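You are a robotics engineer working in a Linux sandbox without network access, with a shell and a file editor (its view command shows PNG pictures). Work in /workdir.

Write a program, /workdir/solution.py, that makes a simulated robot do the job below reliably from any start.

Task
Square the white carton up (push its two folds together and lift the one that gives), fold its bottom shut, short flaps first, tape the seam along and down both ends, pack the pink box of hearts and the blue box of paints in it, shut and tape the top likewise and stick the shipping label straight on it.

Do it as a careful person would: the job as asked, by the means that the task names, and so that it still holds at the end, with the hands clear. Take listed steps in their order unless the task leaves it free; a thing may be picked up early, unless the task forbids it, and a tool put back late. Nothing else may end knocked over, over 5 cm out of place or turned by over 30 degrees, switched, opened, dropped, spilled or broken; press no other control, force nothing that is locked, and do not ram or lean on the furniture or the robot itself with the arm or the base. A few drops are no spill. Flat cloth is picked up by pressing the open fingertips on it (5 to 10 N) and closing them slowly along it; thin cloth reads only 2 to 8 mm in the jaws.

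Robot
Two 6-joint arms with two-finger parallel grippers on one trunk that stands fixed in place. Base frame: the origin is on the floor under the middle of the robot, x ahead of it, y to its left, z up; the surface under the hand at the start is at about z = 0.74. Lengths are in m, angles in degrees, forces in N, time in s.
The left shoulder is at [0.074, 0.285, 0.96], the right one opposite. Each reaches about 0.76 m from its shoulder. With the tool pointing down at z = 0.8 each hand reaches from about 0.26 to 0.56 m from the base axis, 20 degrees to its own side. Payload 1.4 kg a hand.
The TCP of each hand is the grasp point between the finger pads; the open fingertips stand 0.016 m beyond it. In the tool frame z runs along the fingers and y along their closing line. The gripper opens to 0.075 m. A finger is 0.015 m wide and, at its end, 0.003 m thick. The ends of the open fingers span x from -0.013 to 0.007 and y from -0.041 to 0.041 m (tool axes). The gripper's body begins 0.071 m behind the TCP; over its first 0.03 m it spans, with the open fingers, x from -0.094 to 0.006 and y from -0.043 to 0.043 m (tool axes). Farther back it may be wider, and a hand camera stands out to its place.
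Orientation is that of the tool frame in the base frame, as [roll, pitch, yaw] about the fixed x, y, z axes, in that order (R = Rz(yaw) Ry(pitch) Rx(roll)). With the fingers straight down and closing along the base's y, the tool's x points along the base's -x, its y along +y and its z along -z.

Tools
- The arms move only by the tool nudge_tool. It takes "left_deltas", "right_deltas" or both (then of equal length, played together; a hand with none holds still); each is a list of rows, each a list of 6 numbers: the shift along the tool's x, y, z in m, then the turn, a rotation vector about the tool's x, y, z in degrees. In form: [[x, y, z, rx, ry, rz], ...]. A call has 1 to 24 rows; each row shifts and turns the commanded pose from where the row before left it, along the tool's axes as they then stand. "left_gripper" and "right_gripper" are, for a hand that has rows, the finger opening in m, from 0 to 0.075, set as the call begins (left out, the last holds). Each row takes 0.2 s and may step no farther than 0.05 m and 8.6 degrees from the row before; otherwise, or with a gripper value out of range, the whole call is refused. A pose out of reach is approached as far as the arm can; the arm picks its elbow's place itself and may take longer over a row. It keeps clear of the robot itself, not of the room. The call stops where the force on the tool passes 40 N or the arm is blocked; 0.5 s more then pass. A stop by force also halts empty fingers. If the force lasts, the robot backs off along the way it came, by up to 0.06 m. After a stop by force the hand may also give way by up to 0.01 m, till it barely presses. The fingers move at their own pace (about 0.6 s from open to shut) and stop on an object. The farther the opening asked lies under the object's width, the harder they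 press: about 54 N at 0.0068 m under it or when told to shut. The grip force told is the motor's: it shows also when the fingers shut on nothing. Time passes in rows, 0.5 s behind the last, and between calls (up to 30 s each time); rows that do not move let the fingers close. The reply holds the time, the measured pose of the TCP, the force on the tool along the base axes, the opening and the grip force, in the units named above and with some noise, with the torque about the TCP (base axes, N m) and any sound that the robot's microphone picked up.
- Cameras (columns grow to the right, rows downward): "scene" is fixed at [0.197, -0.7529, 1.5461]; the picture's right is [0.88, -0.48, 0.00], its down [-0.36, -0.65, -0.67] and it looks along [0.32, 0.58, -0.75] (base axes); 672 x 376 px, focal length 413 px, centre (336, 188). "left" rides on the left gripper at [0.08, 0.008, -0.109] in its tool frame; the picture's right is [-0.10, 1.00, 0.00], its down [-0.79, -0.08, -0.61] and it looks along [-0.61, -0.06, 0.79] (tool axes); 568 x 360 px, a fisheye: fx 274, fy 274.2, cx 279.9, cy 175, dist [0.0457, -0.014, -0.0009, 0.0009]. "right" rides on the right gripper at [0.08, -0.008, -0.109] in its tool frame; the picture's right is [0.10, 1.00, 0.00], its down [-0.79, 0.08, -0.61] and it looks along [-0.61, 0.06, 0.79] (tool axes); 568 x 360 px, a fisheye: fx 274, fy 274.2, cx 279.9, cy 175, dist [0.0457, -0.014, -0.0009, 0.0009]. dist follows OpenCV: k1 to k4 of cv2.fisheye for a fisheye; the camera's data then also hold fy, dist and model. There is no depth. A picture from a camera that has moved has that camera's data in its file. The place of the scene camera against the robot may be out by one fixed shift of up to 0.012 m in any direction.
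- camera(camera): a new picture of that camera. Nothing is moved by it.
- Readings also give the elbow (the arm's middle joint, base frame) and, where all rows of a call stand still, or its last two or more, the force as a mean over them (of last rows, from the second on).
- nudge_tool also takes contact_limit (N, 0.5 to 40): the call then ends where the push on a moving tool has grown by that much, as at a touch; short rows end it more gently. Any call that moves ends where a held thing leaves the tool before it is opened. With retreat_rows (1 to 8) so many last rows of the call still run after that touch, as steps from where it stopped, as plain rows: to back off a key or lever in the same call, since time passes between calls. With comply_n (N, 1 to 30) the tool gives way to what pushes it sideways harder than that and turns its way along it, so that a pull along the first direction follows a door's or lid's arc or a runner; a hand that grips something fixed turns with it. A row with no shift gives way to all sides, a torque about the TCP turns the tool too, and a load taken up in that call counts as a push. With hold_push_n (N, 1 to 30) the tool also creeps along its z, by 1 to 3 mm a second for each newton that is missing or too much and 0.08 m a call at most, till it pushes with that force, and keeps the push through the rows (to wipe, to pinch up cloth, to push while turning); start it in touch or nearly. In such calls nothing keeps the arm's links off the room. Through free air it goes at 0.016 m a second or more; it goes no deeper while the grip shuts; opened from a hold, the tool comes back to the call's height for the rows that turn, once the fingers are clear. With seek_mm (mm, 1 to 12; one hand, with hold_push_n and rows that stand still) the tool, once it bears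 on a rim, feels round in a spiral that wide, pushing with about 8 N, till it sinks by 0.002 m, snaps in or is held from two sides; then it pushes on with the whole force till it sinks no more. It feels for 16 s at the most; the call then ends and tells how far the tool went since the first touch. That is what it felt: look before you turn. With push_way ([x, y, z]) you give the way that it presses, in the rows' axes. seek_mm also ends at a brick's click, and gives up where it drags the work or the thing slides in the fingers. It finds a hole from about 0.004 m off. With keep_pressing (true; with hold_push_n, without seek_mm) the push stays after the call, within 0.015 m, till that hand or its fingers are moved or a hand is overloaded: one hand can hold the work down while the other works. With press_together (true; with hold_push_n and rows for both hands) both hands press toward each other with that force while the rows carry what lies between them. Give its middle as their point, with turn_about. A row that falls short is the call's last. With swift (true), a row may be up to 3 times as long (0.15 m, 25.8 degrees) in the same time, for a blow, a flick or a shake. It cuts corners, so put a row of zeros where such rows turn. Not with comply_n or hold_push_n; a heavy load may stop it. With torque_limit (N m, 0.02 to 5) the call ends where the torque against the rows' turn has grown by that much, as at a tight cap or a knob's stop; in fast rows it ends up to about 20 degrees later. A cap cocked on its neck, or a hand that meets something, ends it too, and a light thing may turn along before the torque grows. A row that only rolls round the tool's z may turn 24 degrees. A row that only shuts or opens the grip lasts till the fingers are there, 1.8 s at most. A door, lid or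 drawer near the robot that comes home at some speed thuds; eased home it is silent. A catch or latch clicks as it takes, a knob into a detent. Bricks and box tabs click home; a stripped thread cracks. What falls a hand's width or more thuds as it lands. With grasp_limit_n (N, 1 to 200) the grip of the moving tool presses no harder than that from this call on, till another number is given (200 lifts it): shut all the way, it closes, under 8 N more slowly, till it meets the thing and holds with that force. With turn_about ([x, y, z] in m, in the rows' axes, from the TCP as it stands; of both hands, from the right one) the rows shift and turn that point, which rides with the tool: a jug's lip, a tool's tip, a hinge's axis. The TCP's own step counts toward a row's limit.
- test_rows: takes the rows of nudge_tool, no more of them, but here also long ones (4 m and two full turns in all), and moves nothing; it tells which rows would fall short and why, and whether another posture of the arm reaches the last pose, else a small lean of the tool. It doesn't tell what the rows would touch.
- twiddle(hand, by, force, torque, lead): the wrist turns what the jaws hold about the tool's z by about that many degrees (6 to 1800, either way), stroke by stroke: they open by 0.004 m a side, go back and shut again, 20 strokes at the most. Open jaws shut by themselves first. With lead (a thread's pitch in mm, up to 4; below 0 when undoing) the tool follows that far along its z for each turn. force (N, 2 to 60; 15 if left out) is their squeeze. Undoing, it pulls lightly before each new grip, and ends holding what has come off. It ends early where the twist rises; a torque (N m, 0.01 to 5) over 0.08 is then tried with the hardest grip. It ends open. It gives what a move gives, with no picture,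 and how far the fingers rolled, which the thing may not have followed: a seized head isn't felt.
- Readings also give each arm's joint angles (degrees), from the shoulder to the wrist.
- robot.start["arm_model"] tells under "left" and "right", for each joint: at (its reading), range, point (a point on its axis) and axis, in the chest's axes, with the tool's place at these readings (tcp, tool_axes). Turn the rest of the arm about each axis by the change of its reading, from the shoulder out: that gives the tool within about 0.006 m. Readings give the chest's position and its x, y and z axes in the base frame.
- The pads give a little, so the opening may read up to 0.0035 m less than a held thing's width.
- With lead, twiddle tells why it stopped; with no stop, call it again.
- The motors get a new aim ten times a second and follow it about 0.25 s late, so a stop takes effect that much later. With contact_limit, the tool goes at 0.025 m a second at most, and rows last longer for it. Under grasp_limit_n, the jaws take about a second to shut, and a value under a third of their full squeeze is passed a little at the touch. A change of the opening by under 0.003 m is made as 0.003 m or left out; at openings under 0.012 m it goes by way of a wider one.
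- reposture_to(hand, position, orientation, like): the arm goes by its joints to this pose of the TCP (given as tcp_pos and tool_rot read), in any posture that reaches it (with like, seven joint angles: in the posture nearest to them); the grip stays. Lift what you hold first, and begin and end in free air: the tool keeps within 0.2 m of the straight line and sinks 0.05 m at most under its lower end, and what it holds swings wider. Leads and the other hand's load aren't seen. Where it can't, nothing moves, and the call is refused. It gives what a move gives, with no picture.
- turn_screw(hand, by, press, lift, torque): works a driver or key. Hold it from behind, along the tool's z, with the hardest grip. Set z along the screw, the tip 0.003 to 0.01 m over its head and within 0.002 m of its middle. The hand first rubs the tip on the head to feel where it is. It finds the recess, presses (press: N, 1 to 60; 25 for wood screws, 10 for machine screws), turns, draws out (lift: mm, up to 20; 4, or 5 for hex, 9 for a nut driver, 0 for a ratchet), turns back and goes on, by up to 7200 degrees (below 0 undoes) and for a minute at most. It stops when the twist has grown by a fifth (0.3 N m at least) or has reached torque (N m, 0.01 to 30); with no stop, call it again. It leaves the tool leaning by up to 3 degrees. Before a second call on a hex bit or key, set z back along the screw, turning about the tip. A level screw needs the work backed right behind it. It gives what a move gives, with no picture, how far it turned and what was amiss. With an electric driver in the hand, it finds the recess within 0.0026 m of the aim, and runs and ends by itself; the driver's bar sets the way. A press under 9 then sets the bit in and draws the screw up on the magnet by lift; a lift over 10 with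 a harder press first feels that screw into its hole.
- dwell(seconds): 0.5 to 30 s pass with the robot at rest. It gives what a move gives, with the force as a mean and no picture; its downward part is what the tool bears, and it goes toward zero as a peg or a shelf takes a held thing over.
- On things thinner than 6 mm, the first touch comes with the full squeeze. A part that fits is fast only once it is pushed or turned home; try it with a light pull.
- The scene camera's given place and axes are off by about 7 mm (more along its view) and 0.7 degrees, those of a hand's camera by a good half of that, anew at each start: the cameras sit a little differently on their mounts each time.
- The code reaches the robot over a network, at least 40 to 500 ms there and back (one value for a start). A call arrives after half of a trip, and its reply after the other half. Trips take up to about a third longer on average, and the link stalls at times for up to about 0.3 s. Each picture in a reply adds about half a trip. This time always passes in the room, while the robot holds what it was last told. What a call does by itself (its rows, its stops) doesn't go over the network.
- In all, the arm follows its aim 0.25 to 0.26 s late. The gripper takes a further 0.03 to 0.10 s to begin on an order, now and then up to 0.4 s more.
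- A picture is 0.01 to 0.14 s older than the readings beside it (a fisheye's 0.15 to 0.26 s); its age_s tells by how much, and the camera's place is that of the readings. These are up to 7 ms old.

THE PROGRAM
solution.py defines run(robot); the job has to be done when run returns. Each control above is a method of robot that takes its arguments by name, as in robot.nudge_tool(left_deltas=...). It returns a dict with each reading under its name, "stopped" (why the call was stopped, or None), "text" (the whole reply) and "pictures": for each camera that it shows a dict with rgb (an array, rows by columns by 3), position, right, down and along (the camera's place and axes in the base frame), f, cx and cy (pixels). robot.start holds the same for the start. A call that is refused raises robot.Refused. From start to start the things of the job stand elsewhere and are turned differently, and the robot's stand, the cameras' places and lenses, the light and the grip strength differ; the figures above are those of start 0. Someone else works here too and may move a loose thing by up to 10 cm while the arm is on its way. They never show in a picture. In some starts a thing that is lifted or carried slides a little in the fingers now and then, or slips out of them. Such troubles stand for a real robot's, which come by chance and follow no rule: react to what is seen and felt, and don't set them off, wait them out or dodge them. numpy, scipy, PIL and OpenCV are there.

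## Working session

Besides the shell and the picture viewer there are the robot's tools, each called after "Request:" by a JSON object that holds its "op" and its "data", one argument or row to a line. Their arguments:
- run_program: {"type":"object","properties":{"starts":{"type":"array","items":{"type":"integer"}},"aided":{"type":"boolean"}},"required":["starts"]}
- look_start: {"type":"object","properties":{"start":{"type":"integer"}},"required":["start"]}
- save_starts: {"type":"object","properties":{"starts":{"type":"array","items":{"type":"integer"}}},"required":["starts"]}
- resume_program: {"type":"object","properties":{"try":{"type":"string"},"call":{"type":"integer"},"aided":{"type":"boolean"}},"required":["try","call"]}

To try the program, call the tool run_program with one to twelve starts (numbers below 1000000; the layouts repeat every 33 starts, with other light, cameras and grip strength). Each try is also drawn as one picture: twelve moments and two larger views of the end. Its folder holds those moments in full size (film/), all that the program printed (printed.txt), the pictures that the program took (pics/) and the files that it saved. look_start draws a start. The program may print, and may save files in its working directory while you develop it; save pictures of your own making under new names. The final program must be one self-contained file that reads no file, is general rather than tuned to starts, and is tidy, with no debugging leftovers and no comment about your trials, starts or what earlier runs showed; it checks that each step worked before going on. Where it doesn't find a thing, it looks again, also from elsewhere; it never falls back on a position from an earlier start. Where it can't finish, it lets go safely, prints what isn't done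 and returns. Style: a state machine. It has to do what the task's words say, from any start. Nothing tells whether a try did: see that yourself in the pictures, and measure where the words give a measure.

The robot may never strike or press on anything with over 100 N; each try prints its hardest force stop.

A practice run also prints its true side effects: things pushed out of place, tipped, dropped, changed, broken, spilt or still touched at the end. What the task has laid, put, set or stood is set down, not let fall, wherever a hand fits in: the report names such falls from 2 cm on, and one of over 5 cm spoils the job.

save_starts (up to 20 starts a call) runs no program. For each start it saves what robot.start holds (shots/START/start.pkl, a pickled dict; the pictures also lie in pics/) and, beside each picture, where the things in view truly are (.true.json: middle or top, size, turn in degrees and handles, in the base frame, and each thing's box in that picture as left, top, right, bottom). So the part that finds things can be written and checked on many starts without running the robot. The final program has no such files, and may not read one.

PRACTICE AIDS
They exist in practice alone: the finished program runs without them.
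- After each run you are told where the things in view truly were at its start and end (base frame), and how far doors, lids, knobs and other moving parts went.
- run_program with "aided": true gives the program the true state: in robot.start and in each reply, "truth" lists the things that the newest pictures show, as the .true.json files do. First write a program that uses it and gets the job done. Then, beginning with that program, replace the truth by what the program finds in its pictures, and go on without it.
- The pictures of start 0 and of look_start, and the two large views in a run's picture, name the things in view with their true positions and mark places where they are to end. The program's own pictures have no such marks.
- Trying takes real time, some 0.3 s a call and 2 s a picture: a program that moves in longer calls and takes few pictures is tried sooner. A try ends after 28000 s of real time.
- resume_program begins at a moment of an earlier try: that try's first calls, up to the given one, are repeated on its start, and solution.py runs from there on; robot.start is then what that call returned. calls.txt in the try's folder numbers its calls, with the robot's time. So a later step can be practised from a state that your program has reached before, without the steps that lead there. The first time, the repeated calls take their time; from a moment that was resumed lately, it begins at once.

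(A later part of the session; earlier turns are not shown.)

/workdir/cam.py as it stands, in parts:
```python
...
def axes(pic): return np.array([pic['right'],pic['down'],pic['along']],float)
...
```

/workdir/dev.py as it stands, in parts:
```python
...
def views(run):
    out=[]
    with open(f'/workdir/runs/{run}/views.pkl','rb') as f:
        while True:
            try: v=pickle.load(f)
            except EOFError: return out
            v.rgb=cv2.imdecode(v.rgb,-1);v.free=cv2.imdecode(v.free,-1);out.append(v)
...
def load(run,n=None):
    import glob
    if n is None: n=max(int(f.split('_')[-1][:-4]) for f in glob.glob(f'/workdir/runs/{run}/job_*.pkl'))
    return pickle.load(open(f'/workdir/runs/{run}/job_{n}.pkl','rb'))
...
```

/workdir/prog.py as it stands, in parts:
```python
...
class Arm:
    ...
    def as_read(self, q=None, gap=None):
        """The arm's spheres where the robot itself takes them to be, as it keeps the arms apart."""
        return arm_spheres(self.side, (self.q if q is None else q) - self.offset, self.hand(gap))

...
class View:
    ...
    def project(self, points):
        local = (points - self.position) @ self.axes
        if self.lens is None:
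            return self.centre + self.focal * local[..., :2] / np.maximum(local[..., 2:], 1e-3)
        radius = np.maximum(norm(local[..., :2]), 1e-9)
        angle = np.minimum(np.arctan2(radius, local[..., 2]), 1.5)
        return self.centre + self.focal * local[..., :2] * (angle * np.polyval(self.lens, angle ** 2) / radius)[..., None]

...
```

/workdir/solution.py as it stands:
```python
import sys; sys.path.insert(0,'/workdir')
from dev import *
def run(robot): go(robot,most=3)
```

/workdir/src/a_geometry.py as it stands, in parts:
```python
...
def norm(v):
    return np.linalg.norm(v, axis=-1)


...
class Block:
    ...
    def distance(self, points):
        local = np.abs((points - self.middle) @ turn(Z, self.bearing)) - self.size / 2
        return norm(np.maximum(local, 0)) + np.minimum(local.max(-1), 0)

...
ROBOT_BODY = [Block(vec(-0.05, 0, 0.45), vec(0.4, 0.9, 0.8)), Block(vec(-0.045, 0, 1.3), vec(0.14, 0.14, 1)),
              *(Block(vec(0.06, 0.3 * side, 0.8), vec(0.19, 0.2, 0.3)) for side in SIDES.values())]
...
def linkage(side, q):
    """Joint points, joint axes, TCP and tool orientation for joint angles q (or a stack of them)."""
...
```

```bash
cd /workdir && grep -E "^#73 " runs/092_start39/log.txt | cut -c100-700; grep -h -o ">> .*" runs/09*/log.txt runs/089*/log.txt | sed 's/[0-9.]\+/N/g' | cut -c1-260 | sort | uniq -c | sort -rn | head -20
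```

```text
 -14] R10 g0 BW=178 |310 -28 742 y-90 t0 >> ["left hand out of reach, approached as far as the arm can: row 14 (row 14: the arm would meet the robot's body; short by 0.005 m and 0.0 degrees)"]
    127 >> ['heard: rip']
     19 >> ['heard: rip, rip']
     11 >> ['heard: snap']
      5 >> ['stopped in row N (right hand): the held thing left the tool; the commanded pose is now the measured one']
      4 >> ['heard: snap, rip']
      3 >> ['the right forearm leant on something, up to N N', 'heard: rip']
      2 >> ['stopped in row N (left hand): the held thing left the tool; the commanded pose is now the measured one']
      2 >> ['left hand out of reach, approached as far as the arm can: row N (row N: the arm would meet the other arm; short by N m and N degrees)']
      2 >> ["left hand out of reach, approached as far as the arm can: row N (row N: the arm would meet the robot's body; short by N m and N degrees)"]
      1 >> ['the right forearm leant on something, up to N N']
      1 >> ['stopped in row N (right hand): the force on the tool passed its limit at N N (the readings are from after the stop); the commanded pose is now the me']
      1 >> ['heard: thud', 'stopped in row N (left hand): the held thing left the tool; the commanded pose is now the measured one']
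      1 >> ['heard: snap, thud', 'stopped in row N (right hand): the held thing left the tool; the commanded pose is now the measured one']
```

```bash
cd /workdir && cat src/j_closing.py; ./lg 312 340 092_start33 | grep -v "fit " | cut -c1-210; grep -E "^#321 " runs/092_start33/log.txt | grep -o ">>.*"
```

```text
# ---------------------------------------------------------------- folding and taping

class Folding:
    """Folds the upper flaps in. The walls give more easily than the flaps, so a hand always steadies them."""

    def __init__(self, scene):
        self.scene, self.rig = scene, scene.rig
        self.left, self.right = self.rig.left, self.rig.right

    @staticmethod
    def pad(R, way, gap):
        """The tip of the finger whose pad faces along a way."""
        return TIP - np.sign(way @ R[:, 1]) * gap / 2 * Y

    def push_flap(self, arm, hinge, way, R):
        """Folds a short flap with a finger's pad, while the other hand bears against the push."""
        at, other = self.pad(R, way, 0.06), self.rig.other(arm)
        hold = other.aim

        def both(angle):
            push = 4.5 * min(1, 0.3 + angle / 30) * (cos(angle) * way - sin(angle) * Z)
            return {arm.name: Aim(hinge + 0.05 * (sin(angle) * way + cos(angle) * Z), R, at, push),
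                    other.name: hold.pushing(hold.force - 3 * np.clip(min(angle / 15, 1.2 * cos(angle)), 0, 1) * way)}

        self.rig.move(**{arm.name: Aim(hinge - 0.02 * way + 0.052 * Z, R, at)}, jaws={arm.name: 0.06})
        for angles in np.array_split(np.linspace(0, 112, 13), 3):
            self.rig.move(**in_step(*map(both, angles)), gain=0.3)
        end = arm.here(at)
        self.rig.move(**{arm.name: [end.by(0.02 * Z), replace(end, p=at_height(end.p, hinge[2] + 0.06))],
                         other.name: hold}, free=True)

    @staticmethod
    def end_hinges(carton):
        """The hinges of the short flaps, each with the way the hand is turned there."""
        forward = tool(carton.state[2] + 90, 20)
        return [(carton.at(side * (HALF_LENGTH - CARD / 2), 0, -0.004), R)
                for side, R in ((-1, turn(carton.v, -22) @ forward), (1, forward @ turn(Y, -8)))]

    def hover(self, carton):
        (left_hinge, left_R), (right_hinge, right_R) = self.end_hinges(carton)
        self.rig.travel(Aim(left_hinge + 0.095 * Z - 0.02 * carton.u, left_R, self.pad(left_R, carton.u, 0.06)),
                        Aim(right_hinge + 0.095 * Z, right_R), jaws=dict.fromkeys(SIDES, 0.06))

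    def short_flaps(self, carton):
        rig, u = self.rig, carton.u
        (left_hinge, left_R), (right_hinge, right_R) = self.end_hinges(carton)
        pinch = Aim(right_hinge + 0.035 * Z, right_R)
        self.hover(carton)
        rig.move(right=pinch, times=2)
        rig.grip(right=0)
        rig.move(right=pinch.pushing(-3 * Z), gain=0)
        self.push_flap(self.left, left_hinge, u, left_R)
        stop = Aim(left_hinge - 0.004 * u - 0.015 * Z, left_R)
        rig.move(left=[stop.by(0.065 * Z - 0.036 * u), stop.by(-0.021 * u)], jaws={'left': 0}, free=True)
        rig.move(left=stop)
        rig.move(right=pinch.by(0.01 * Z), gain=0, jaws={'right': 0.06}, still=4)
        self.push_flap(self.right, right_hinge, -u, right_R)
        rig.move([stop.by(0.005 * Z - 0.026 * u), stop.by(0.075 * Z - 0.046 * u)], pinch.by(0.055 * Z + 0.04 * u),
                 free=True)

    @staticmethod
    def straddle(carton, name, roll, gap, inset=0.014, up=0.0, press=0.0):
        """Jaws round the end of a long flap, the inner finger on the short flap. Rolling them folds the long one."""
        side, tilt = SIDES[name], 68
        roll = max(roll, 15) if name == 'right' else roll
        level = tool(azimuth(side * carton.u) + 0.15 * roll * (name == 'left'), tilt)
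        at = vec(0.007, -np.sign(side * carton.v @ level[:, 1]) * gap / 2, 0.016 - 0.035 / sin(tilt))
        return Aim(carton.at(-side * LENGTH / 2, side * (0.071 - inset), up - 0.002 + 0.008 * sin(roll)),
                   level @ turn(Z, roll), at, -press * Z, Z if press > 3 else None)

    def long_flaps(self, carton):
        """Folds both long flaps so far that they hold the short ones down when they have sprung back."""
        rig = self.rig

        def both(*arguments, **options):
            return [self.straddle(carton, name, *arguments, **options) for name in SIDES]

        above = both(0, 0.05, 0.025, 0.045)
        rig.travel(*(aim.back(0.02).by(0.055 * Z) for aim in above), jaws=dict.fromkeys(SIDES, 0.05))
        rig.move(*(aim.back(0.02).by(0.045 * Z) for aim in above))
        rig.move(*above)
        rig.move(*both(0, 0.05, 0.025, press=3), gain=0.3)
        rig.move(*both(0, 0.05, 0.025, press=7), gain=0.5)
        rig.move(*both(0, 0.022, press=7), jaws=dict.fromkeys(SIDES, 0.022), gain=0.5)
        for roll, press in ((20, 7), (40, 7), (58, 5.5), (76, 4.5)):
            rig.move(*both(roll, 0.022, press=press), gain=0.4)
        for arm in rig.arms.values():
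            arm.trim = np.zeros(6)
        rig.move(*both(45, 0.03, press=4), jaws=dict.fromkeys(SIDES, 0.03), gain=0.3)
        rig.move(*both(10, 0.058, 0.038, 0.005), jaws=dict.fromkeys(SIDES, 0.058), gain=0.3)
        rig.move(*(aim.back(0.025).by(0.08 * Z) for aim in both(10, 0.058, 0.042, 0.02)), free=True)

    @staticmethod
    def behind_flap(carton, name, angle, out=0.0):
        """Shut fingertips on the outside of a long flap that stands at an angle."""
        side = SIDES[name]
        way = side * carton.v
        outward = sin(angle) * Z - cos(angle) * way
        hinge = carton.at(-side * 0.03 * (max(angle, 40) - 30) / 60, -side * WIDTH / 2)
        return Aim(hinge + 0.052 * (sin(angle) * way + cos(angle) * Z) + (0.005 + out) * outward,
                   tool(azimuth(side * carton.u), 52), force=-(out == 0) * min(angle / 12, 6) * outward)

    def press_long_flaps(self, carton):
        """Each hand pushes a long flap right down, against the push of the other, so that both stay nearly shut."""
        rig, start = self.rig, min(carton.flaps[2:].min(), 40)

        def both(angle, out=0.0):
            return {name: self.behind_flap(carton, name, angle, out) for name in SIDES}

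        rig.travel(**{name: aim.by(0.035 * Z) for name, aim in both(start, 0.016).items()}, jaws=dict.fromkeys(SIDES, 0))
        rig.move(**both(start, 0.012))
        for angles in np.array_split(np.linspace(start, 92, 12), 4):
            rig.move(**in_step(*map(both, angles)), gain=0.3, step=0.015)
        if max(arm.point()[2] for arm in rig.arms.values()) > carton.rim[2] + 0.02:
            raise Setback('the long flaps do not go down')
        rig.move(**in_step(both(70, 0.006), both(45, 0.012), both(45, 0.05)), free=True)


ROLLER_RADIUS, TAPE_DOWN = 0.013, 0.054
ROLLER_AT_WALL = HALF_LENGTH + ROLLER_RADIUS
LEAST_TAPE = vec(0.034, 0.18, 0.034)
LEFT_ASIDE = (0.34, 0.45, 0.98, 25, 40, 0)


class Taping:
    """Runs the gun's roller up the right wall, along the seam and down the left wall of the shut carton.

    The arms cross at the left wall. A choice says how: the slant of the grip, the gun's last pitch,
    and the place (along, across) and turn (bearing, tilt, roll) of the left fingertips that hold the carton down.
    """

    def __init__(self, scene, choice):
        self.rig, self.carton = scene.rig, scene.carton
        self.left, self.right = self.rig.left, self.rig.right
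        self.slant, self.pitch = choice[:2]
        self.hold = Aim(self.carton.at(*choice[2:4], 0.003), tool(self.carton.state[2] + choice[4], *choice[5:]))
        self.grip = gun_grasp(ZERO, self.slant, True).R

    @classmethod
    def planned(cls, scene):
        choice, _ = refine(lambda trial: -cls(scene, trial).leeway(), vec(0, 82, 0.02, -0.03, 30, 26, -60),
                           vec(-12, 76, -0.02, -0.045, -10, 10, -90), vec(18, 85, 0.05, 0.01, 80, 31, 0), scene.rig.random)
        return cls(scene, choice)

    def leeway(self):
        """How well the joints keep in their range and the arms clear of all else; 1 is enough."""
        left, right, wall = self.left, self.right, ROLLER_AT_WALL
        alone = [self.roller(*pose) for pose in ((wall + 0.02, -0.06, -15), (0.06, 0.015, -12), (-0.06, 0.015, 40),
                                                 (-0.14, -0.05, 26))]
        crossed = [self.roller(-0.1, 0.012, self.pitch, (-1, -6)), self.roller(-wall - 0.004, -0.016, self.pitch),
                   self.roller(0.008 - wall, -TAPE_DOWN, self.pitch, (5, -1.5))]
        rights, lefts = ([arm.angles(aim) for aim in aims] for arm, aims in ((right, crossed), (left, [self.hold])))
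        rights += [right.motor_angles(q, aim) + right.offset for q, aim in zip(rights, crossed)]
        lefts += [left.motor_angles(lefts[0], self.hold.pushing(-13 * Z)) + left.offset]
        taper = right.as_read(np.array(rights), 0.022)
        gun = np.array([placed(GRIPS['gun'].load.spheres, aim.tcp, aim.R @ self.grip.T) for aim in crossed])
        terms = vec(right.margin(*alone, *crossed) / 4, left.margin(self.hold) / 4,
                    (sphere_gap(left.as_read(np.array(lefts), 0)[:, None], taper).min() + 0.004) / 0.012,
                    sphere_gap(left.spheres(lefts[0], 0), gun).min() / 0.012,
                    (self.rig.room(taper, ['carton', 'gun']).min() + 0.022) / 0.012,
                    (self.rig.room(gun, ['carton', 'gun']).min() + 0.005) / 0.008)
        return -np.log(np.exp(-2 * terms).sum()) / 2

    def roller(self, along, up, pitch, push=(0, 0), soft=None):
        """The roller's middle by the carton's rim. The gun points down, pitched toward the right."""
        u = self.carton.u
        gun = frame(-self.carton.v, sin(pitch) * u - cos(pitch) * Z)
        return Aim(self.carton.at(along, 0, up), gun @ self.grip, GUN_ROLLER @ self.grip, push[0] * u + push[1] * Z, soft)

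    def roll(self, *arguments, gain=0.5, **options):
        """Moves the roller slowly; tells where it has got to, along the seam and above the rim."""
        self.rig.move(right=self.roller(*arguments, **options), gain=gain, step=0.008, angle=4)
        return np.array([self.carton.u, Z]) @ (self.right.point(self.right.aim.at) - self.carton.rim)

    def hold_flaps(self):
        """The left fingertips straddle both long flaps and press them shut."""
        rig, carton = self.rig, self.carton

        def hold(up, press=0.0):
            return Aim(carton.at(-0.024, 0, up), tool(carton.state[2], 45), force=-press * Z)

        rig.travel(left=hold(0.09), jaws={'left': OPEN})
        rig.move(left=hold(0.066), times=2)
        rig.move(left=hold(0.03, 3), gain=0.2)
        for up, press, gap in ((0.02, 6, 0.06), (0.008, 9, 0.044)):
            rig.move(left=hold(up, press), jaws={'left': gap}, gain=0)
        rig.move(left=hold(0.005).pushing(-14 * Z, Z), gain=0, times=2)
        if self.left.point()[2] > carton.rim[2] + 0.02:
            raise Setback('the long flaps do not go down')

    def up_right_wall(self):
        """The roller is already rising as it meets the wall, since rolling back would cut the tape."""
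        u, wall = self.carton.u, ROLLER_AT_WALL
        self.rig.travel(right=self.roller(wall + 0.055, -0.04, -15))
        for out, below in ((0.025, 0.014), (0.02, 0.012), (0.012, 0.006)):
            self.roll(wall + out, -TAPE_DOWN - below, -15)
        self.roll(wall, -TAPE_DOWN + 0.004, -15, (-5, 0), gain=0.2)
        for up in (-0.032, -0.014):
            along, _ = self.roll(wall, up, -15, (-5, 0), u, gain=0.3)
        self.roll(along, -0.008, -15, (-1.5, 0), gain=0.3)
        if not any(self.roll(along, 0.018, -15, (0, 1), gain=0.7)[1] > 0.014 for _ in range(4)):
            raise Setback('the roller does not get over the rim')
        self.roll(along - 0.02, 0.018, -15, (-1, 0))
        self.roll(along - 0.025, 0.015, -15, (0, -10), gain=0.3)
        self.roll(0.06, 0.015, -12, (-1.5, -10), Z)

    def along_seam(self):
        here = self.left.here()
        self.rig.move(left=[here.by(0.02 * Z), here.by(0.04 * Z - 0.15 * self.carton.u)], free=True)
        self.rig.travel(left=pose_aim(LEFT_ASIDE), jaws={'left': 0})
        for along, pitch in ((0.03, -5), (-0.005, 5), (-0.035, 20), (-0.06, 40), (-0.078, 60), (-0.086, self.pitch)):
            self.roll(along, 0.015, pitch, (-1.5, -10 if pitch < 50 else -7), Z)

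    def down_left_wall(self):
        rig, hold, pitch, wall, u = self.rig, self.hold, self.pitch, ROLLER_AT_WALL, self.carton.u
        rig.travel(left=hold.by(0.03 * Z))
        rig.move(left=hold.by(0.012 * Z))
        rig.move(left=hold.pushing(-5 * Z), gain=0)
        rig.move(left=self.left.here().pushing(-2 * u - 13 * Z), gain=0)
        top = (self.right.point(self.right.aim.at) - self.carton.rim)[2]
        for goal in np.arange(-0.094, -0.14, -0.006):
            along, up = self.roll(goal, top, pitch, (-1, -5), gain=0)
            if up < top - 0.005:
                break
        if not any(self.roll(min(along, -wall), -0.016, pitch, (0, -0.5), gain=0.4)[1] < -0.009 for _ in range(4)):
            raise Setback('the roller does not get over the rim')
        for goal, push in ((-0.022, 3), (-0.028, 5), (-0.04, 5), (-0.05, 5), (-TAPE_DOWN, 5)):
            along, up = self.roll(-wall, goal, pitch, (push, -1.5), u, gain=0.3)
            if up > goal + 0.02:
                raise Setback('the roller does not get down the wall')
        self.roll(along, up, pitch, (0, -1), gain=0)
        rig.move(left=hold.by(0.03 * Z), free=True)
        rig.travel(left=pose_aim(LEFT_ASIDE))
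        return along

    def cut(self, along):
        """Pitches the blade against the tape, then takes the gun away."""
        self.rig.heard = ''
        self.rig.move(right=[self.roller(along - 0.004, -TAPE_DOWN, pitch) for pitch in (60, 45, 30)], free=True)
        for out, up in ((0.02, -0.05), (0.02, 0.06), (0.05, 0.11)):
            if up < 0.1 or 'snap' not in self.rig.heard:
                self.rig.move(right=self.roller(along - out, up, 26), free=True)
        if 'snap' not in self.rig.heard:
            raise Setback('the tape is not cut')

    def lay(self):
        self.up_right_wall()
        self.along_seam()
        self.cut(self.down_left_wall())
#312 roll:2220 r e[2 5 -7] 3d F[0 -1 -3] R7 g22 H[54 -16 2][-40 0 2] G33/31/21/19 BW=90 Bb=90 Fb=90 Lb=90 Rb=90 |329 -103 861 y-94 t90
#313 roll:2220 r e[0 1 7] 0d F[0 -1 0] R7 g22 H[54 -18 0][-40 0 0] G43/41/33/29 BW=90 Bb=90 Fb=90 Lb=90 Rb=90 |329 -103 861 y-94 t90
#314 roll:2220 r e[0 2 2] 2d F[0 -4 0] R3 g22 H[53 -21 -1][-40 -3 0] G43/35/36/33 BW=90 Bb=90 Fb=90 Lb=90 Rb=90 Bt=2 |330 -103 861 y-94 t90 >> ['the right forearm leant on som
#315 roll:2220 r e[-1 3 4] 1d F[0 -6 0] R4 g22 H[55 -22 -2][-39 -4 -2] G43/33/37/30 BW=90 Bb=90 Fb=90 Lb=90 Rb=90 Bt=3 |332 -103 861 y-94 t90 >> ['the right forearm leant on s
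#316 roll:2220 r e[-3 2 5] 1d F[0 -6 0] R5 g22 H[55 -24 -2][-38 -6 -1] G41/29/34/21 BW=90 Bb=90 Fb=90 Lb=90 Rb=90 Bt=4 |337 -104 861 y-95 t90 >> ['the right forearm leant on s
#317 roll:2220 r e[-1 -1 1] 2d F[0 -7 -2] R4 g22 H[55 -21 -3][-39 -3 -2] G36/26/27/18 BW=90 Bb=90 Fb=90 Lb=90 Rb=90 |333 -106 861 y-96 t90 >> ['the right forearm leant on some
#318 roll:2220 r e[0 -3 -6] 2d F[0 -7 -1] R16 g22 H[55 -20 -3][-38 -1 -3] G36/30/26/23 BW=90 Bb=90 Fb=90 Lb=90 Rb=90 |332 -107 861 y-96 t90
#319 roll:2220 r e[-5 -1 -11] 1d F[1 -2 -1] R9 g22 H[53 -16 -1][-40 1 -2] G35/36/25/29 BW=90 Bb=90 Fb=90 Lb=90 Rb=90 |332 -107 861 y-96 t90
#320 down_left_wall:2280 l e[3 0 -4] 1d F[-1 0 2] R2 g0 G27/27/22/20 BW=90 Bb=90 Fb=90 Lb=90 Rb=90 |330 -114 861 y-96 t90
#321 down_left_wall:2281 l e[23 -538 -39] 46d F[0 -2 -1] R3 g0 L521/75 G27/27/99/92 BW=90 Bb=90 Fb=90 Lb=90 Rb=90 |330 -114 861 y-96 t90 >> ['left hand out of reach,approached
!! SETBACK Setback a hand fell short of its way [('tape',2565),('lay',2297),('down_left_wall',2281),('travel',659),('move',534),('after_stop',558)]
== #321 592s recover
#323 draw_back:571 l e[0 0 0] 0d F[0 0 0] R0 g26 r e[0 0 -1] 0d F[0 0 0] R5 g22 H[54 -17 -1][-39 1 0] G27/26/27/26 BW=90 Bb=90 Fb=90 Lb=90 Rb=90 |330 -114 861 y-96 t90
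#324 step_clear:587 l e[12 -18 -55] 1d F[1 -2 -4] R2 g26 L71/10 G25/24/18/11 BW=90 Bb=90 Fb=90 Lb=90 Rb=90 |330 -114 861 y-96 t90 >> ['left hand out of reach,approached as far
#326 step_clear:587 l e[-1 0 2] 0d F[0 0 0] R7 g26 BW=90 Bb=90 Fb=90 Lb=90 Rb=90 |330 -114 861 y-96 t90
#327 step_clear:587 r e[-2 -2 -8] 1d F[1 0 0] R6 g22 L44/3 H[57 -16 1][-37 1 1] G38/16/35/13 BW=90 Bb=90 Fb=90 Lb=90 Rb=90 |330 -115 861 y-96 t90
#328 step_clear:587 l e[-3 3 -1] 1d F[0 0 0] R1 g26 G43/28/43/27 BW=90 Bb=90 Fb=90 Lb=90 Rb=90 |330 -115 861 y-96 t90
#329 step_clear:587 r e[-1 -4 1] 2d F[0 1 -1] R5 g22 H[57 -18 1][-36 -1 3] G18/12/19/13 BW=90 Bb=90 Fb=90 Lb=90 Rb=90 |330 -115 861 y-96 t90
#330 step_clear:587 l e[-1 1 -3] 0d F[0 0 1] R5 g26 G27/21/29/23 BW=90 Bb=90 Fb=90 Lb=90 Rb=90 |330 -115 861 y-96 t90
#331 step_clear:587 r e[2 -4 -7] 1d F[0 1 -3] R6 g22 H[55 -15 -1][-37 2 -1] G42/31/44/32 BW=90 Bb=90 Fb=90 Lb=90 Rb=90 |330 -115 861 y-96 t90
!! SETBACK Setback the right hand has no free way [('recover',2655),('put_down',1646),('put',1634),('travel',658)]
== #331 605s recover
#332 draw_back:571 l e[0 0 0] 0d F[0 0 0] R1 g26 r e[0 0 -5] 1d F[0 0 2] R3 g22 H[55 -17 -1][-38 2 0] G42/34/43/34 BW=90 Bb=90 Fb=90 Lb=90 Rb=90 |330 -115 861 y-96 t90
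#333 step_clear:587 l e[0 0 5] 1d F[0 0 -1] R3 g26 BW=90 Bb=90 Fb=90 Lb=90 Rb=90 |330 -115 861 y-96 t90
#334 step_clear:587 r e[-2 -2 -11] 1d F[1 1 0] R8 g22 L41/4 H[58 -17 0][-36 2 1] G37/21/37/22 BW=90 Bb=90 Fb=90 Lb=90 Rb=90 |330 -115 861 y-96 t90
#335 step_clear:587 r e[1 -5 -9] 2d F[0 1 -5] R5 g22 H[55 -16 -1][-38 1 0] BW=90 Bb=90 Fb=90 Lb=90 Rb=90 |330 -115 861 y-96 t90
#336 step_clear:587 r e[-2 -2 -10] 3d F[1 1 -5] R4 g22 L42/4 H[56 -17 0][-36 2 2] G28/15/29/17 BW=90 Bb=90 Fb=90 Lb=90 Rb=90 |330 -115 861 y-96 t90 >> ['heard: snap']
!! SETBACK Setback the right hand has no free way [('recover',2655),('put_down',1646),('put',1634),('travel',658)]
== #336 615s recover
#337 draw_back:571 l e[0 0 0] 0d F[0 0 0] R1 g26 r e[0 -1 0] 1d F[0 0 2] R5 g22 H[57 -18 -1][-37 0 1] G28/23/28/23 BW=90 Bb=90 Fb=90 Lb=90 Rb=90 |330 -115 861 y-96 t90
#338 step_clear:587 r e[2 -4 2] 1d F[0 1 -3] R7 g22 H[56 -16 -2][-38 2 -1] G21/10/21/11 BW=90 Bb=90 Fb=90 Lb=90 Rb=90 |330 -115 861 y-96 t90
#339 step_clear:587 r e[1 -4 -1] 1d F[0 1 -2] R5 g22 H[55 -17 -2][-39 0 0] G38/33/38/33 BW=90 Bb=90 Fb=90 Lb=90 Rb=90 |330 -115 861 y-96 t90
#340 step_clear:587 r e[-2 -4 18] 2d F[0 0 -3] R4 g22 H[55 -16 -2][-39 0 -1] G28/18/29/18 BW=90 Bb=90 Fb=90 Lb=90 Rb=90 |330 -115 861 y-96 t90
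!! SETBACK Setback the right hand has no free way [('recover',2655),('put_down',1646),('put',1634),('travel',658)]
>> ['left hand out of reach, approached as far as the arm can: row 1 (row 1: the arm would meet the other arm; short by 0.02 m and 1.0 degrees)']
```

```bash
cd /workdir && grep -H "leant" runs/09*/log.txt runs/089*/log.txt | sed 's/ r e.*>>/ /' | cut -c1-170; grep -h leeway runs/092_start33/log.txt runs/092_start4[356]/log.txt; sed -n 1,200p src/a_geometry.py | grep -n "" | sed -n 128,215p | cut -d: -f2-; ls runs/092_start33 runs/092_start33/film | head -30
```

```text
runs/092_start33/log.txt:#314 582s down_left_wall/roll:2220  ['the right forearm leant on something, up to 4 N', 'heard: rip']
runs/092_start33/log.txt:#315 583s down_left_wall/roll:2220  ['the right forearm leant on something, up to 6 N', 'heard: rip']
runs/092_start33/log.txt:#316 585s down_left_wall/roll:2220  ['the right forearm leant on something, up to 8 N']
runs/092_start33/log.txt:#317 586s down_left_wall/roll:2220  ['the right forearm leant on something, up to 5 N', 'heard: rip']
   leeway 2.04 slant 0 pitch 84 hold [-0.041  0.018  0.003] [ 0.22 -0.37 -0.9 ]
   leeway 2.23 slant 13 pitch 79 hold [-0.025  0.008  0.003] [ 0.21 -0.33 -0.92]
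   leeway 2.45 slant 1 pitch 85 hold [-0.045  0.012  0.003] [ 0.12 -0.37 -0.92]
   leeway 3.16 slant 6 pitch 85 hold [-0.046  0.001  0.003] [ 0.3  -0.37 -0.88]
   leeway 2.81 slant 12 pitch 85 hold [-0.018 -0.019  0.003] [ 0.29 -0.42 -0.86]
   leeway 2.80 slant 12 pitch 84 hold [-0.043 -0.011  0.003] [ 0.22 -0.36 -0.91]
   leeway 3.03 slant 11 pitch 85 hold [-0.029  0.004  0.003] [ 0.33 -0.26 -0.91]
   leeway 2.97 slant 11 pitch 83 hold [-0.029 -0.026  0.003] [ 0.27 -0.43 -0.86]
   leeway 1.61 slant 3 pitch 76 hold [-0.037  0.018  0.003] [ 0.09 -0.45 -0.89]
   leeway 2.48 slant 1 pitch 85 hold [-0.015  0.004  0.003] [ 0.27 -0.35 -0.9 ]
   leeway 3.11 slant 10 pitch 84 hold [-0.04   0.002  0.003] [ 0.3  -0.32 -0.9 ]


def beads(start, end, radius, count):
    """A row of spheres (x, y, z, radius)."""
    return np.c_[np.linspace(start, end, count), np.full(count, radius)]


def placed(spheres, p, R):
    """Spheres given in the frame (p, R), in the base frame; p and R may be stacks."""
    middles = spheres[..., :3] @ np.swapaxes(R, -1, -2) + p[..., None, :]
    return np.concatenate([middles, np.broadcast_to(spheres[..., 3:], middles[..., :1].shape)], -1)


# ---------------------------------------------------------------- kinematics

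SIDES = {'left': 1, 'right': -1}
LOWER = vec(-148, -88, 2, -88, 2, -118)
UPPER = vec(173, 118, 175, 88, 178, 118)
UPPER_ARM, FOREARM, ELBOW_STEP, WRIST_LINK = 0.264, 0.245, 0.06, 0.074
WRIST_TO_TCP = vec(0.044, 0, 0.1663)
TIP = vec(-0.003, 0, 0.016)
OPEN = 0.075
ROBOT_BODY = [Block(vec(-0.05, 0, 0.45), vec(0.4, 0.9, 0.8)), Block(vec(-0.045, 0, 1.3), vec(0.14, 0.14, 1)),
              *(Block(vec(0.06, 0.3 * side, 0.8), vec(0.19, 0.2, 0.3)) for side in SIDES.values())]


def shoulder(side):
    return vec(0.06, 0.3 * side, 0.96)


def linkage(side, q):
    """Joint points, joint axes, TCP and tool orientation for joint angles q (or a stack of them)."""
    q1, q2, q3, q4, q5, q6 = np.moveaxis(np.asarray(q, float)[..., None], -2, 0)
    out = cos(q1) * X - side * sin(q1) * Y
    across, up = np.cross(Z, out), np.broadcast_to(Z, out.shape)

    def pitched(angle):
        return cos(angle) * out - sin(angle) * up, sin(angle) * out + cos(angle) * up

    fore, fore_up = pitched(q2 + q3 - 90)
    link, link_up = pitched(q2 + q3 + q4 - 90)
    yaw, roll = side * (q5 - 90), -side * q6
    z, y = cos(yaw) * link + sin(yaw) * across, cos(yaw) * across - sin(yaw) * link
    R = np.stack([sin(roll) * y - cos(roll) * link_up, cos(roll) * y + sin(roll) * link_up, z], -1)
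    base = shoulder(side) + 0.02 * out
    elbow = base + UPPER_ARM * pitched(q2)[1]
    knuckle = elbow + FOREARM * fore + ELBOW_STEP * fore_up
    wrist = knuckle + WRIST_LINK * link
    points = np.stack([base - 0.02 * out, base, elbow, knuckle, wrist, wrist], -2)
    axes = np.stack([-side * up, across, across, across, side * link_up, -side * z], -2)
    return points, axes, wrist + R @ WRIST_TO_TCP, R


def forward(side, q):
    return linkage(side, q)[2:]


def inverse(side, p, R):
    """Joint angles for a TCP pose, and how many degrees they are inside their range (below 0: outside)."""
    wrist = p - R @ WRIST_TO_TCP - shoulder(side)
    bearing = azimuth(wrist)
    out, across = heading(bearing), heading(bearing + 90)
    x, y, z = R.T
    pitch = wrap(np.degrees(np.arctan2(-z[2], z @ out)) - 90) + 90
    yaw = np.degrees(np.arcsin(np.clip(z @ across, -1, 1)))
    roll = np.degrees(np.arctan2(x @ across, y @ across))
    ahead, above = wrist @ out - 0.02 - WRIST_LINK * cos(pitch), wrist[2] + WRIST_LINK * sin(pitch)
    span, fore = np.hypot(ahead, above), np.hypot(FOREARM, ELBOW_STEP)
    bend = np.arccos(np.clip((span ** 2 - UPPER_ARM ** 2 - fore ** 2) / (2 * UPPER_ARM * fore), -1, 1))
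    q2 = np.degrees(np.arctan2(ahead, above) - np.arctan2(fore * np.sin(bend), UPPER_ARM + fore * np.cos(bend)))
    q3 = np.degrees(bend + np.arctan2(ELBOW_STEP, FOREARM))
    q = vec(-side * bearing, q2, q3, pitch - q2 - q3 + 90, 90 + side * yaw, -side * roll)
    return q, min((q - LOWER).min(), (UPPER - q).min(), 500 * (UPPER_ARM + fore - span))
runs/092_start33:
calls.txt
film
film.png
job_0.pkl
job_122.pkl
job_140.pkl
job_159.pkl
job_178.pkl
job_200.pkl
job_217.pkl
job_234.pkl
job_245.pkl
job_264.pkl
job_28.pkl
job_282.pkl
job_321.pkl
job_331.pkl
job_336.pkl
job_340.pkl
job_46.pkl
job_66.pkl
job_77.pkl
job_90.pkl
log.txt
pics
printed.txt
solution.py
views.pkl
```

```bash
cd /workdir && sed -n 215,270p src/a_geometry.py; cat > t30.py <<'E'
from dev import *
j,s,T=load('092_start33',321);L,R=j.left,j.right
a,b=L.as_read(),R.as_read()
D=norm(a[:,None,:3]-b[None,:,:3])-a[:,None,3]-b[None,:,3]
for k in np.argsort(D.ravel())[:6]:
    i,m=np.unravel_index(k,D.shape);print(i,m,D[i,m].round(3),a[i],b[m])
print(len(a),len(b),L.q,R.q);print(linkage(1,L.q)[0],linkage(-1,R.q)[0])
for k,bl in enumerate(ROBOT_BODY): d=bl.distance(b[:,:3])-b[:,3];print(k,d[6:].min().round(3),d[6:].argmin()+6)
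E
python3 t30.py; python3 -c "
import cv2,glob
f=sorted(glob.glob('/workdir/runs/092_start33/film/*'));print(f[-3:])"
```

```text
        parts += [beads((0, y + sign * 0.002, 0.010), (0, y + sign * 0.005, -0.026), 0.008, 5),
                  beads((-0.001, y + sign * 0.008, -0.041), (-0.001, y + sign * 0.012, -0.057), 0.013, 2),
                  beads((-0.012, y + sign * 0.003, -0.002), (-0.065, y + sign * 0.008, -0.06), 0.008, 7),
                  beads((-0.016, y + sign * 0.007, -0.03), (-0.03, y + sign * 0.01, -0.056), 0.013, 3),
                  beads((-0.016, sign * 0.026, -0.09), (-0.076, sign * 0.026, -0.086), 0.021, 3)]
    return np.vstack(parts)


def arm_spheres(side, q, hand):
    """Spheres that cover an arm, with those of the hand given in the tool frame."""
    points, axes, p, R = linkage(side, q)
    _, base, elbow, knuckle, wrist, _ = np.moveaxis(points, -2, 0)
    back, fore = side * axes[..., 4, :], unit(knuckle - elbow)
    up = np.cross(fore, axes[..., 2, :])
    links = [(base, elbow, 0.04, 6), (elbow + 0.055 * fore + 0.072 * up, knuckle + 0.012 * up, 0.055, 6),
             (knuckle + 0.03 * back, wrist + 0.065 * back, 0.037, 3), (wrist, wrist, 0.037, 1)]
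    parts = []
    for start, end, radius, count in links:
        middles = np.linspace(start, end, count, axis=-2)
        parts.append(np.concatenate([middles, np.full_like(middles[..., :1], radius)], -1))
    return np.concatenate(parts + [placed(hand, p, R)], -2)


def sphere_gap(a, b):
    """The least gap between two sets of spheres; either may be a stack."""
    square = ((a[..., :3] ** 2).sum(-1)[..., :, None] + (b[..., :3] ** 2).sum(-1)[..., None, :]
              - 2 * a[..., :3] @ np.swapaxes(b[..., :3], -1, -2))
    return (np.sqrt(np.maximum(square, 0)) - a[..., :, None, 3] - b[..., None, :, 3]).min((-1, -2))
27 6 0.026 [ 0.25  -0.033  1.041  0.02 ] [0.18  0.039 1.048 0.055]
27 5 0.044 [ 0.25  -0.033  1.041  0.02 ] [ 0.153 -0.036  1.005  0.04 ]
27 7 0.045 [ 0.25  -0.033  1.041  0.02 ] [0.19  0.069 1.021 0.055]
26 6 0.049 [ 0.266 -0.032  1.047  0.008] [0.18  0.039 1.048 0.055]
25 6 0.065 [ 0.285 -0.032  1.053  0.008] [0.18  0.039 1.048 0.055]
26 7 0.066 [ 0.266 -0.032  1.047  0.008] [0.19  0.069 1.021 0.055]
68 83 [46.302 32.821 71.48  51.307 85.73  45.874] [ 69.427  80.391  47.261 -36.155 166.524 -81.852]
[[ 0.06   0.3    0.96 ]
 [ 0.074  0.286  0.96 ]
 [ 0.173  0.182  1.182]
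 [ 0.347 -0.     1.179]
 [ 0.368 -0.022  1.112]
 [ 0.368 -0.022  1.112]] [[ 0.06  -0.3    0.96 ]
 [ 0.067 -0.281  0.96 ]
 [ 0.158 -0.038  1.004]
 [ 0.24   0.178  0.902]
 [ 0.266  0.248  0.9  ]
 [ 0.266  0.248  0.9  ]]
0 0.048 11
1 0.1 6
2 0.023 11
3 0.205 6
['/workdir/runs/092_start33/film/09_478s.png', '/workdir/runs/092_start33/film/10_559s.png', '/workdir/runs/092_start33/film/11_623s.png']
```

View /workdir/runs/092_start33/film.png

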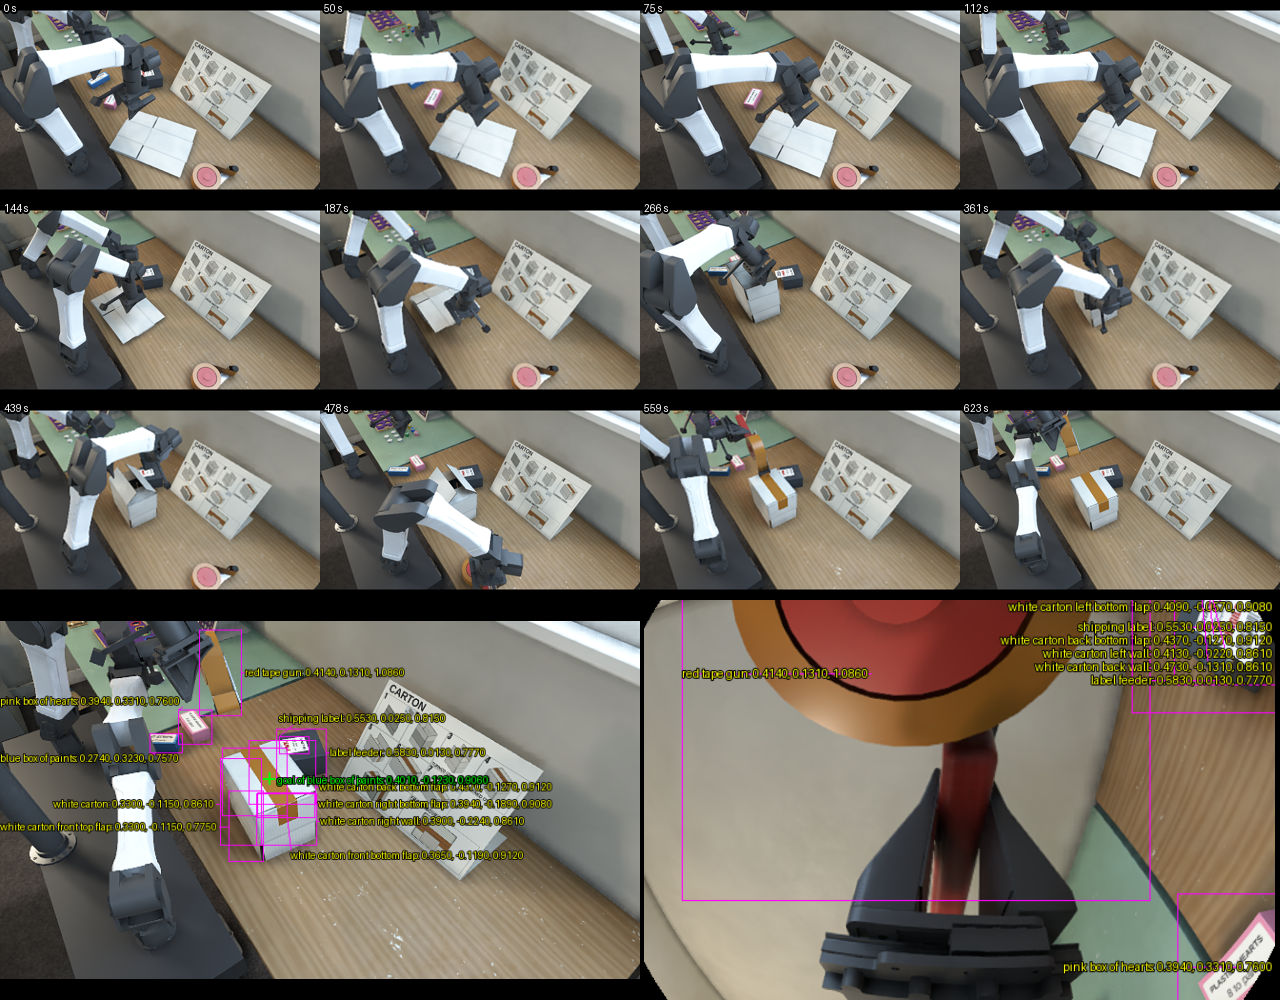

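```bash
cd /workdir && sed -n 205,214p src/a_geometry.py; cat > t31.py <<'E'
from dev import *
V=views('092_start33');S_=[v for v in V if v.camera=='scene']
print([v.n for v in S_])
out=[]
for v in [S_[k] for k in (4,9,14,-1)]:
    im=cv2.resize(v.rgb[...,::-1],None,fx=2,fy=2,interpolation=cv2.INTER_CUBIC)
    im=np.uint8(255*(im/255)**0.7)
    n=len(v.arms)//2
    for s in v.arms[n:]:
        c=v.project(s[:3]);r=v.focal[0]*s[3]/((s[:3]-v.position)@v.axes[:,2])
        cv2.circle(im,tuple(int(2*x) for x in c),int(2*r),(0,255,0),1)
    out.append(im[:700,:800])
cv2.imwrite('v/a.png',np.vstack([np.hstack(out[:2]),np.hstack(out[2:])]))
E
python3 t31.py
```

```text
    points, axes = linkage(side, q)[:2]
    return np.vstack([np.cross(axes, point - points).T, axes.T])


def hand_spheres(gap):
    parts = [beads((-0.044, 0, -0.11), (-0.044, 0, -0.17), 0.036, 3),
             beads((-0.004, -0.036, -0.074), (-0.004, 0.036, -0.074), 0.015, 4),
             beads((0.01, 0, -0.125), (0.07, 0, -0.12), 0.008, 4), [(0.087, 0, -0.118, 0.02)]]
    for sign in (1, -1):
        y = sign * gap / 2
[28, 31, 45, 50, 65, 68, 76, 79, 88, 94, 98, 120, 138, 157, 176, 198, 215, 232, 243, 249, 263, 275]
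```

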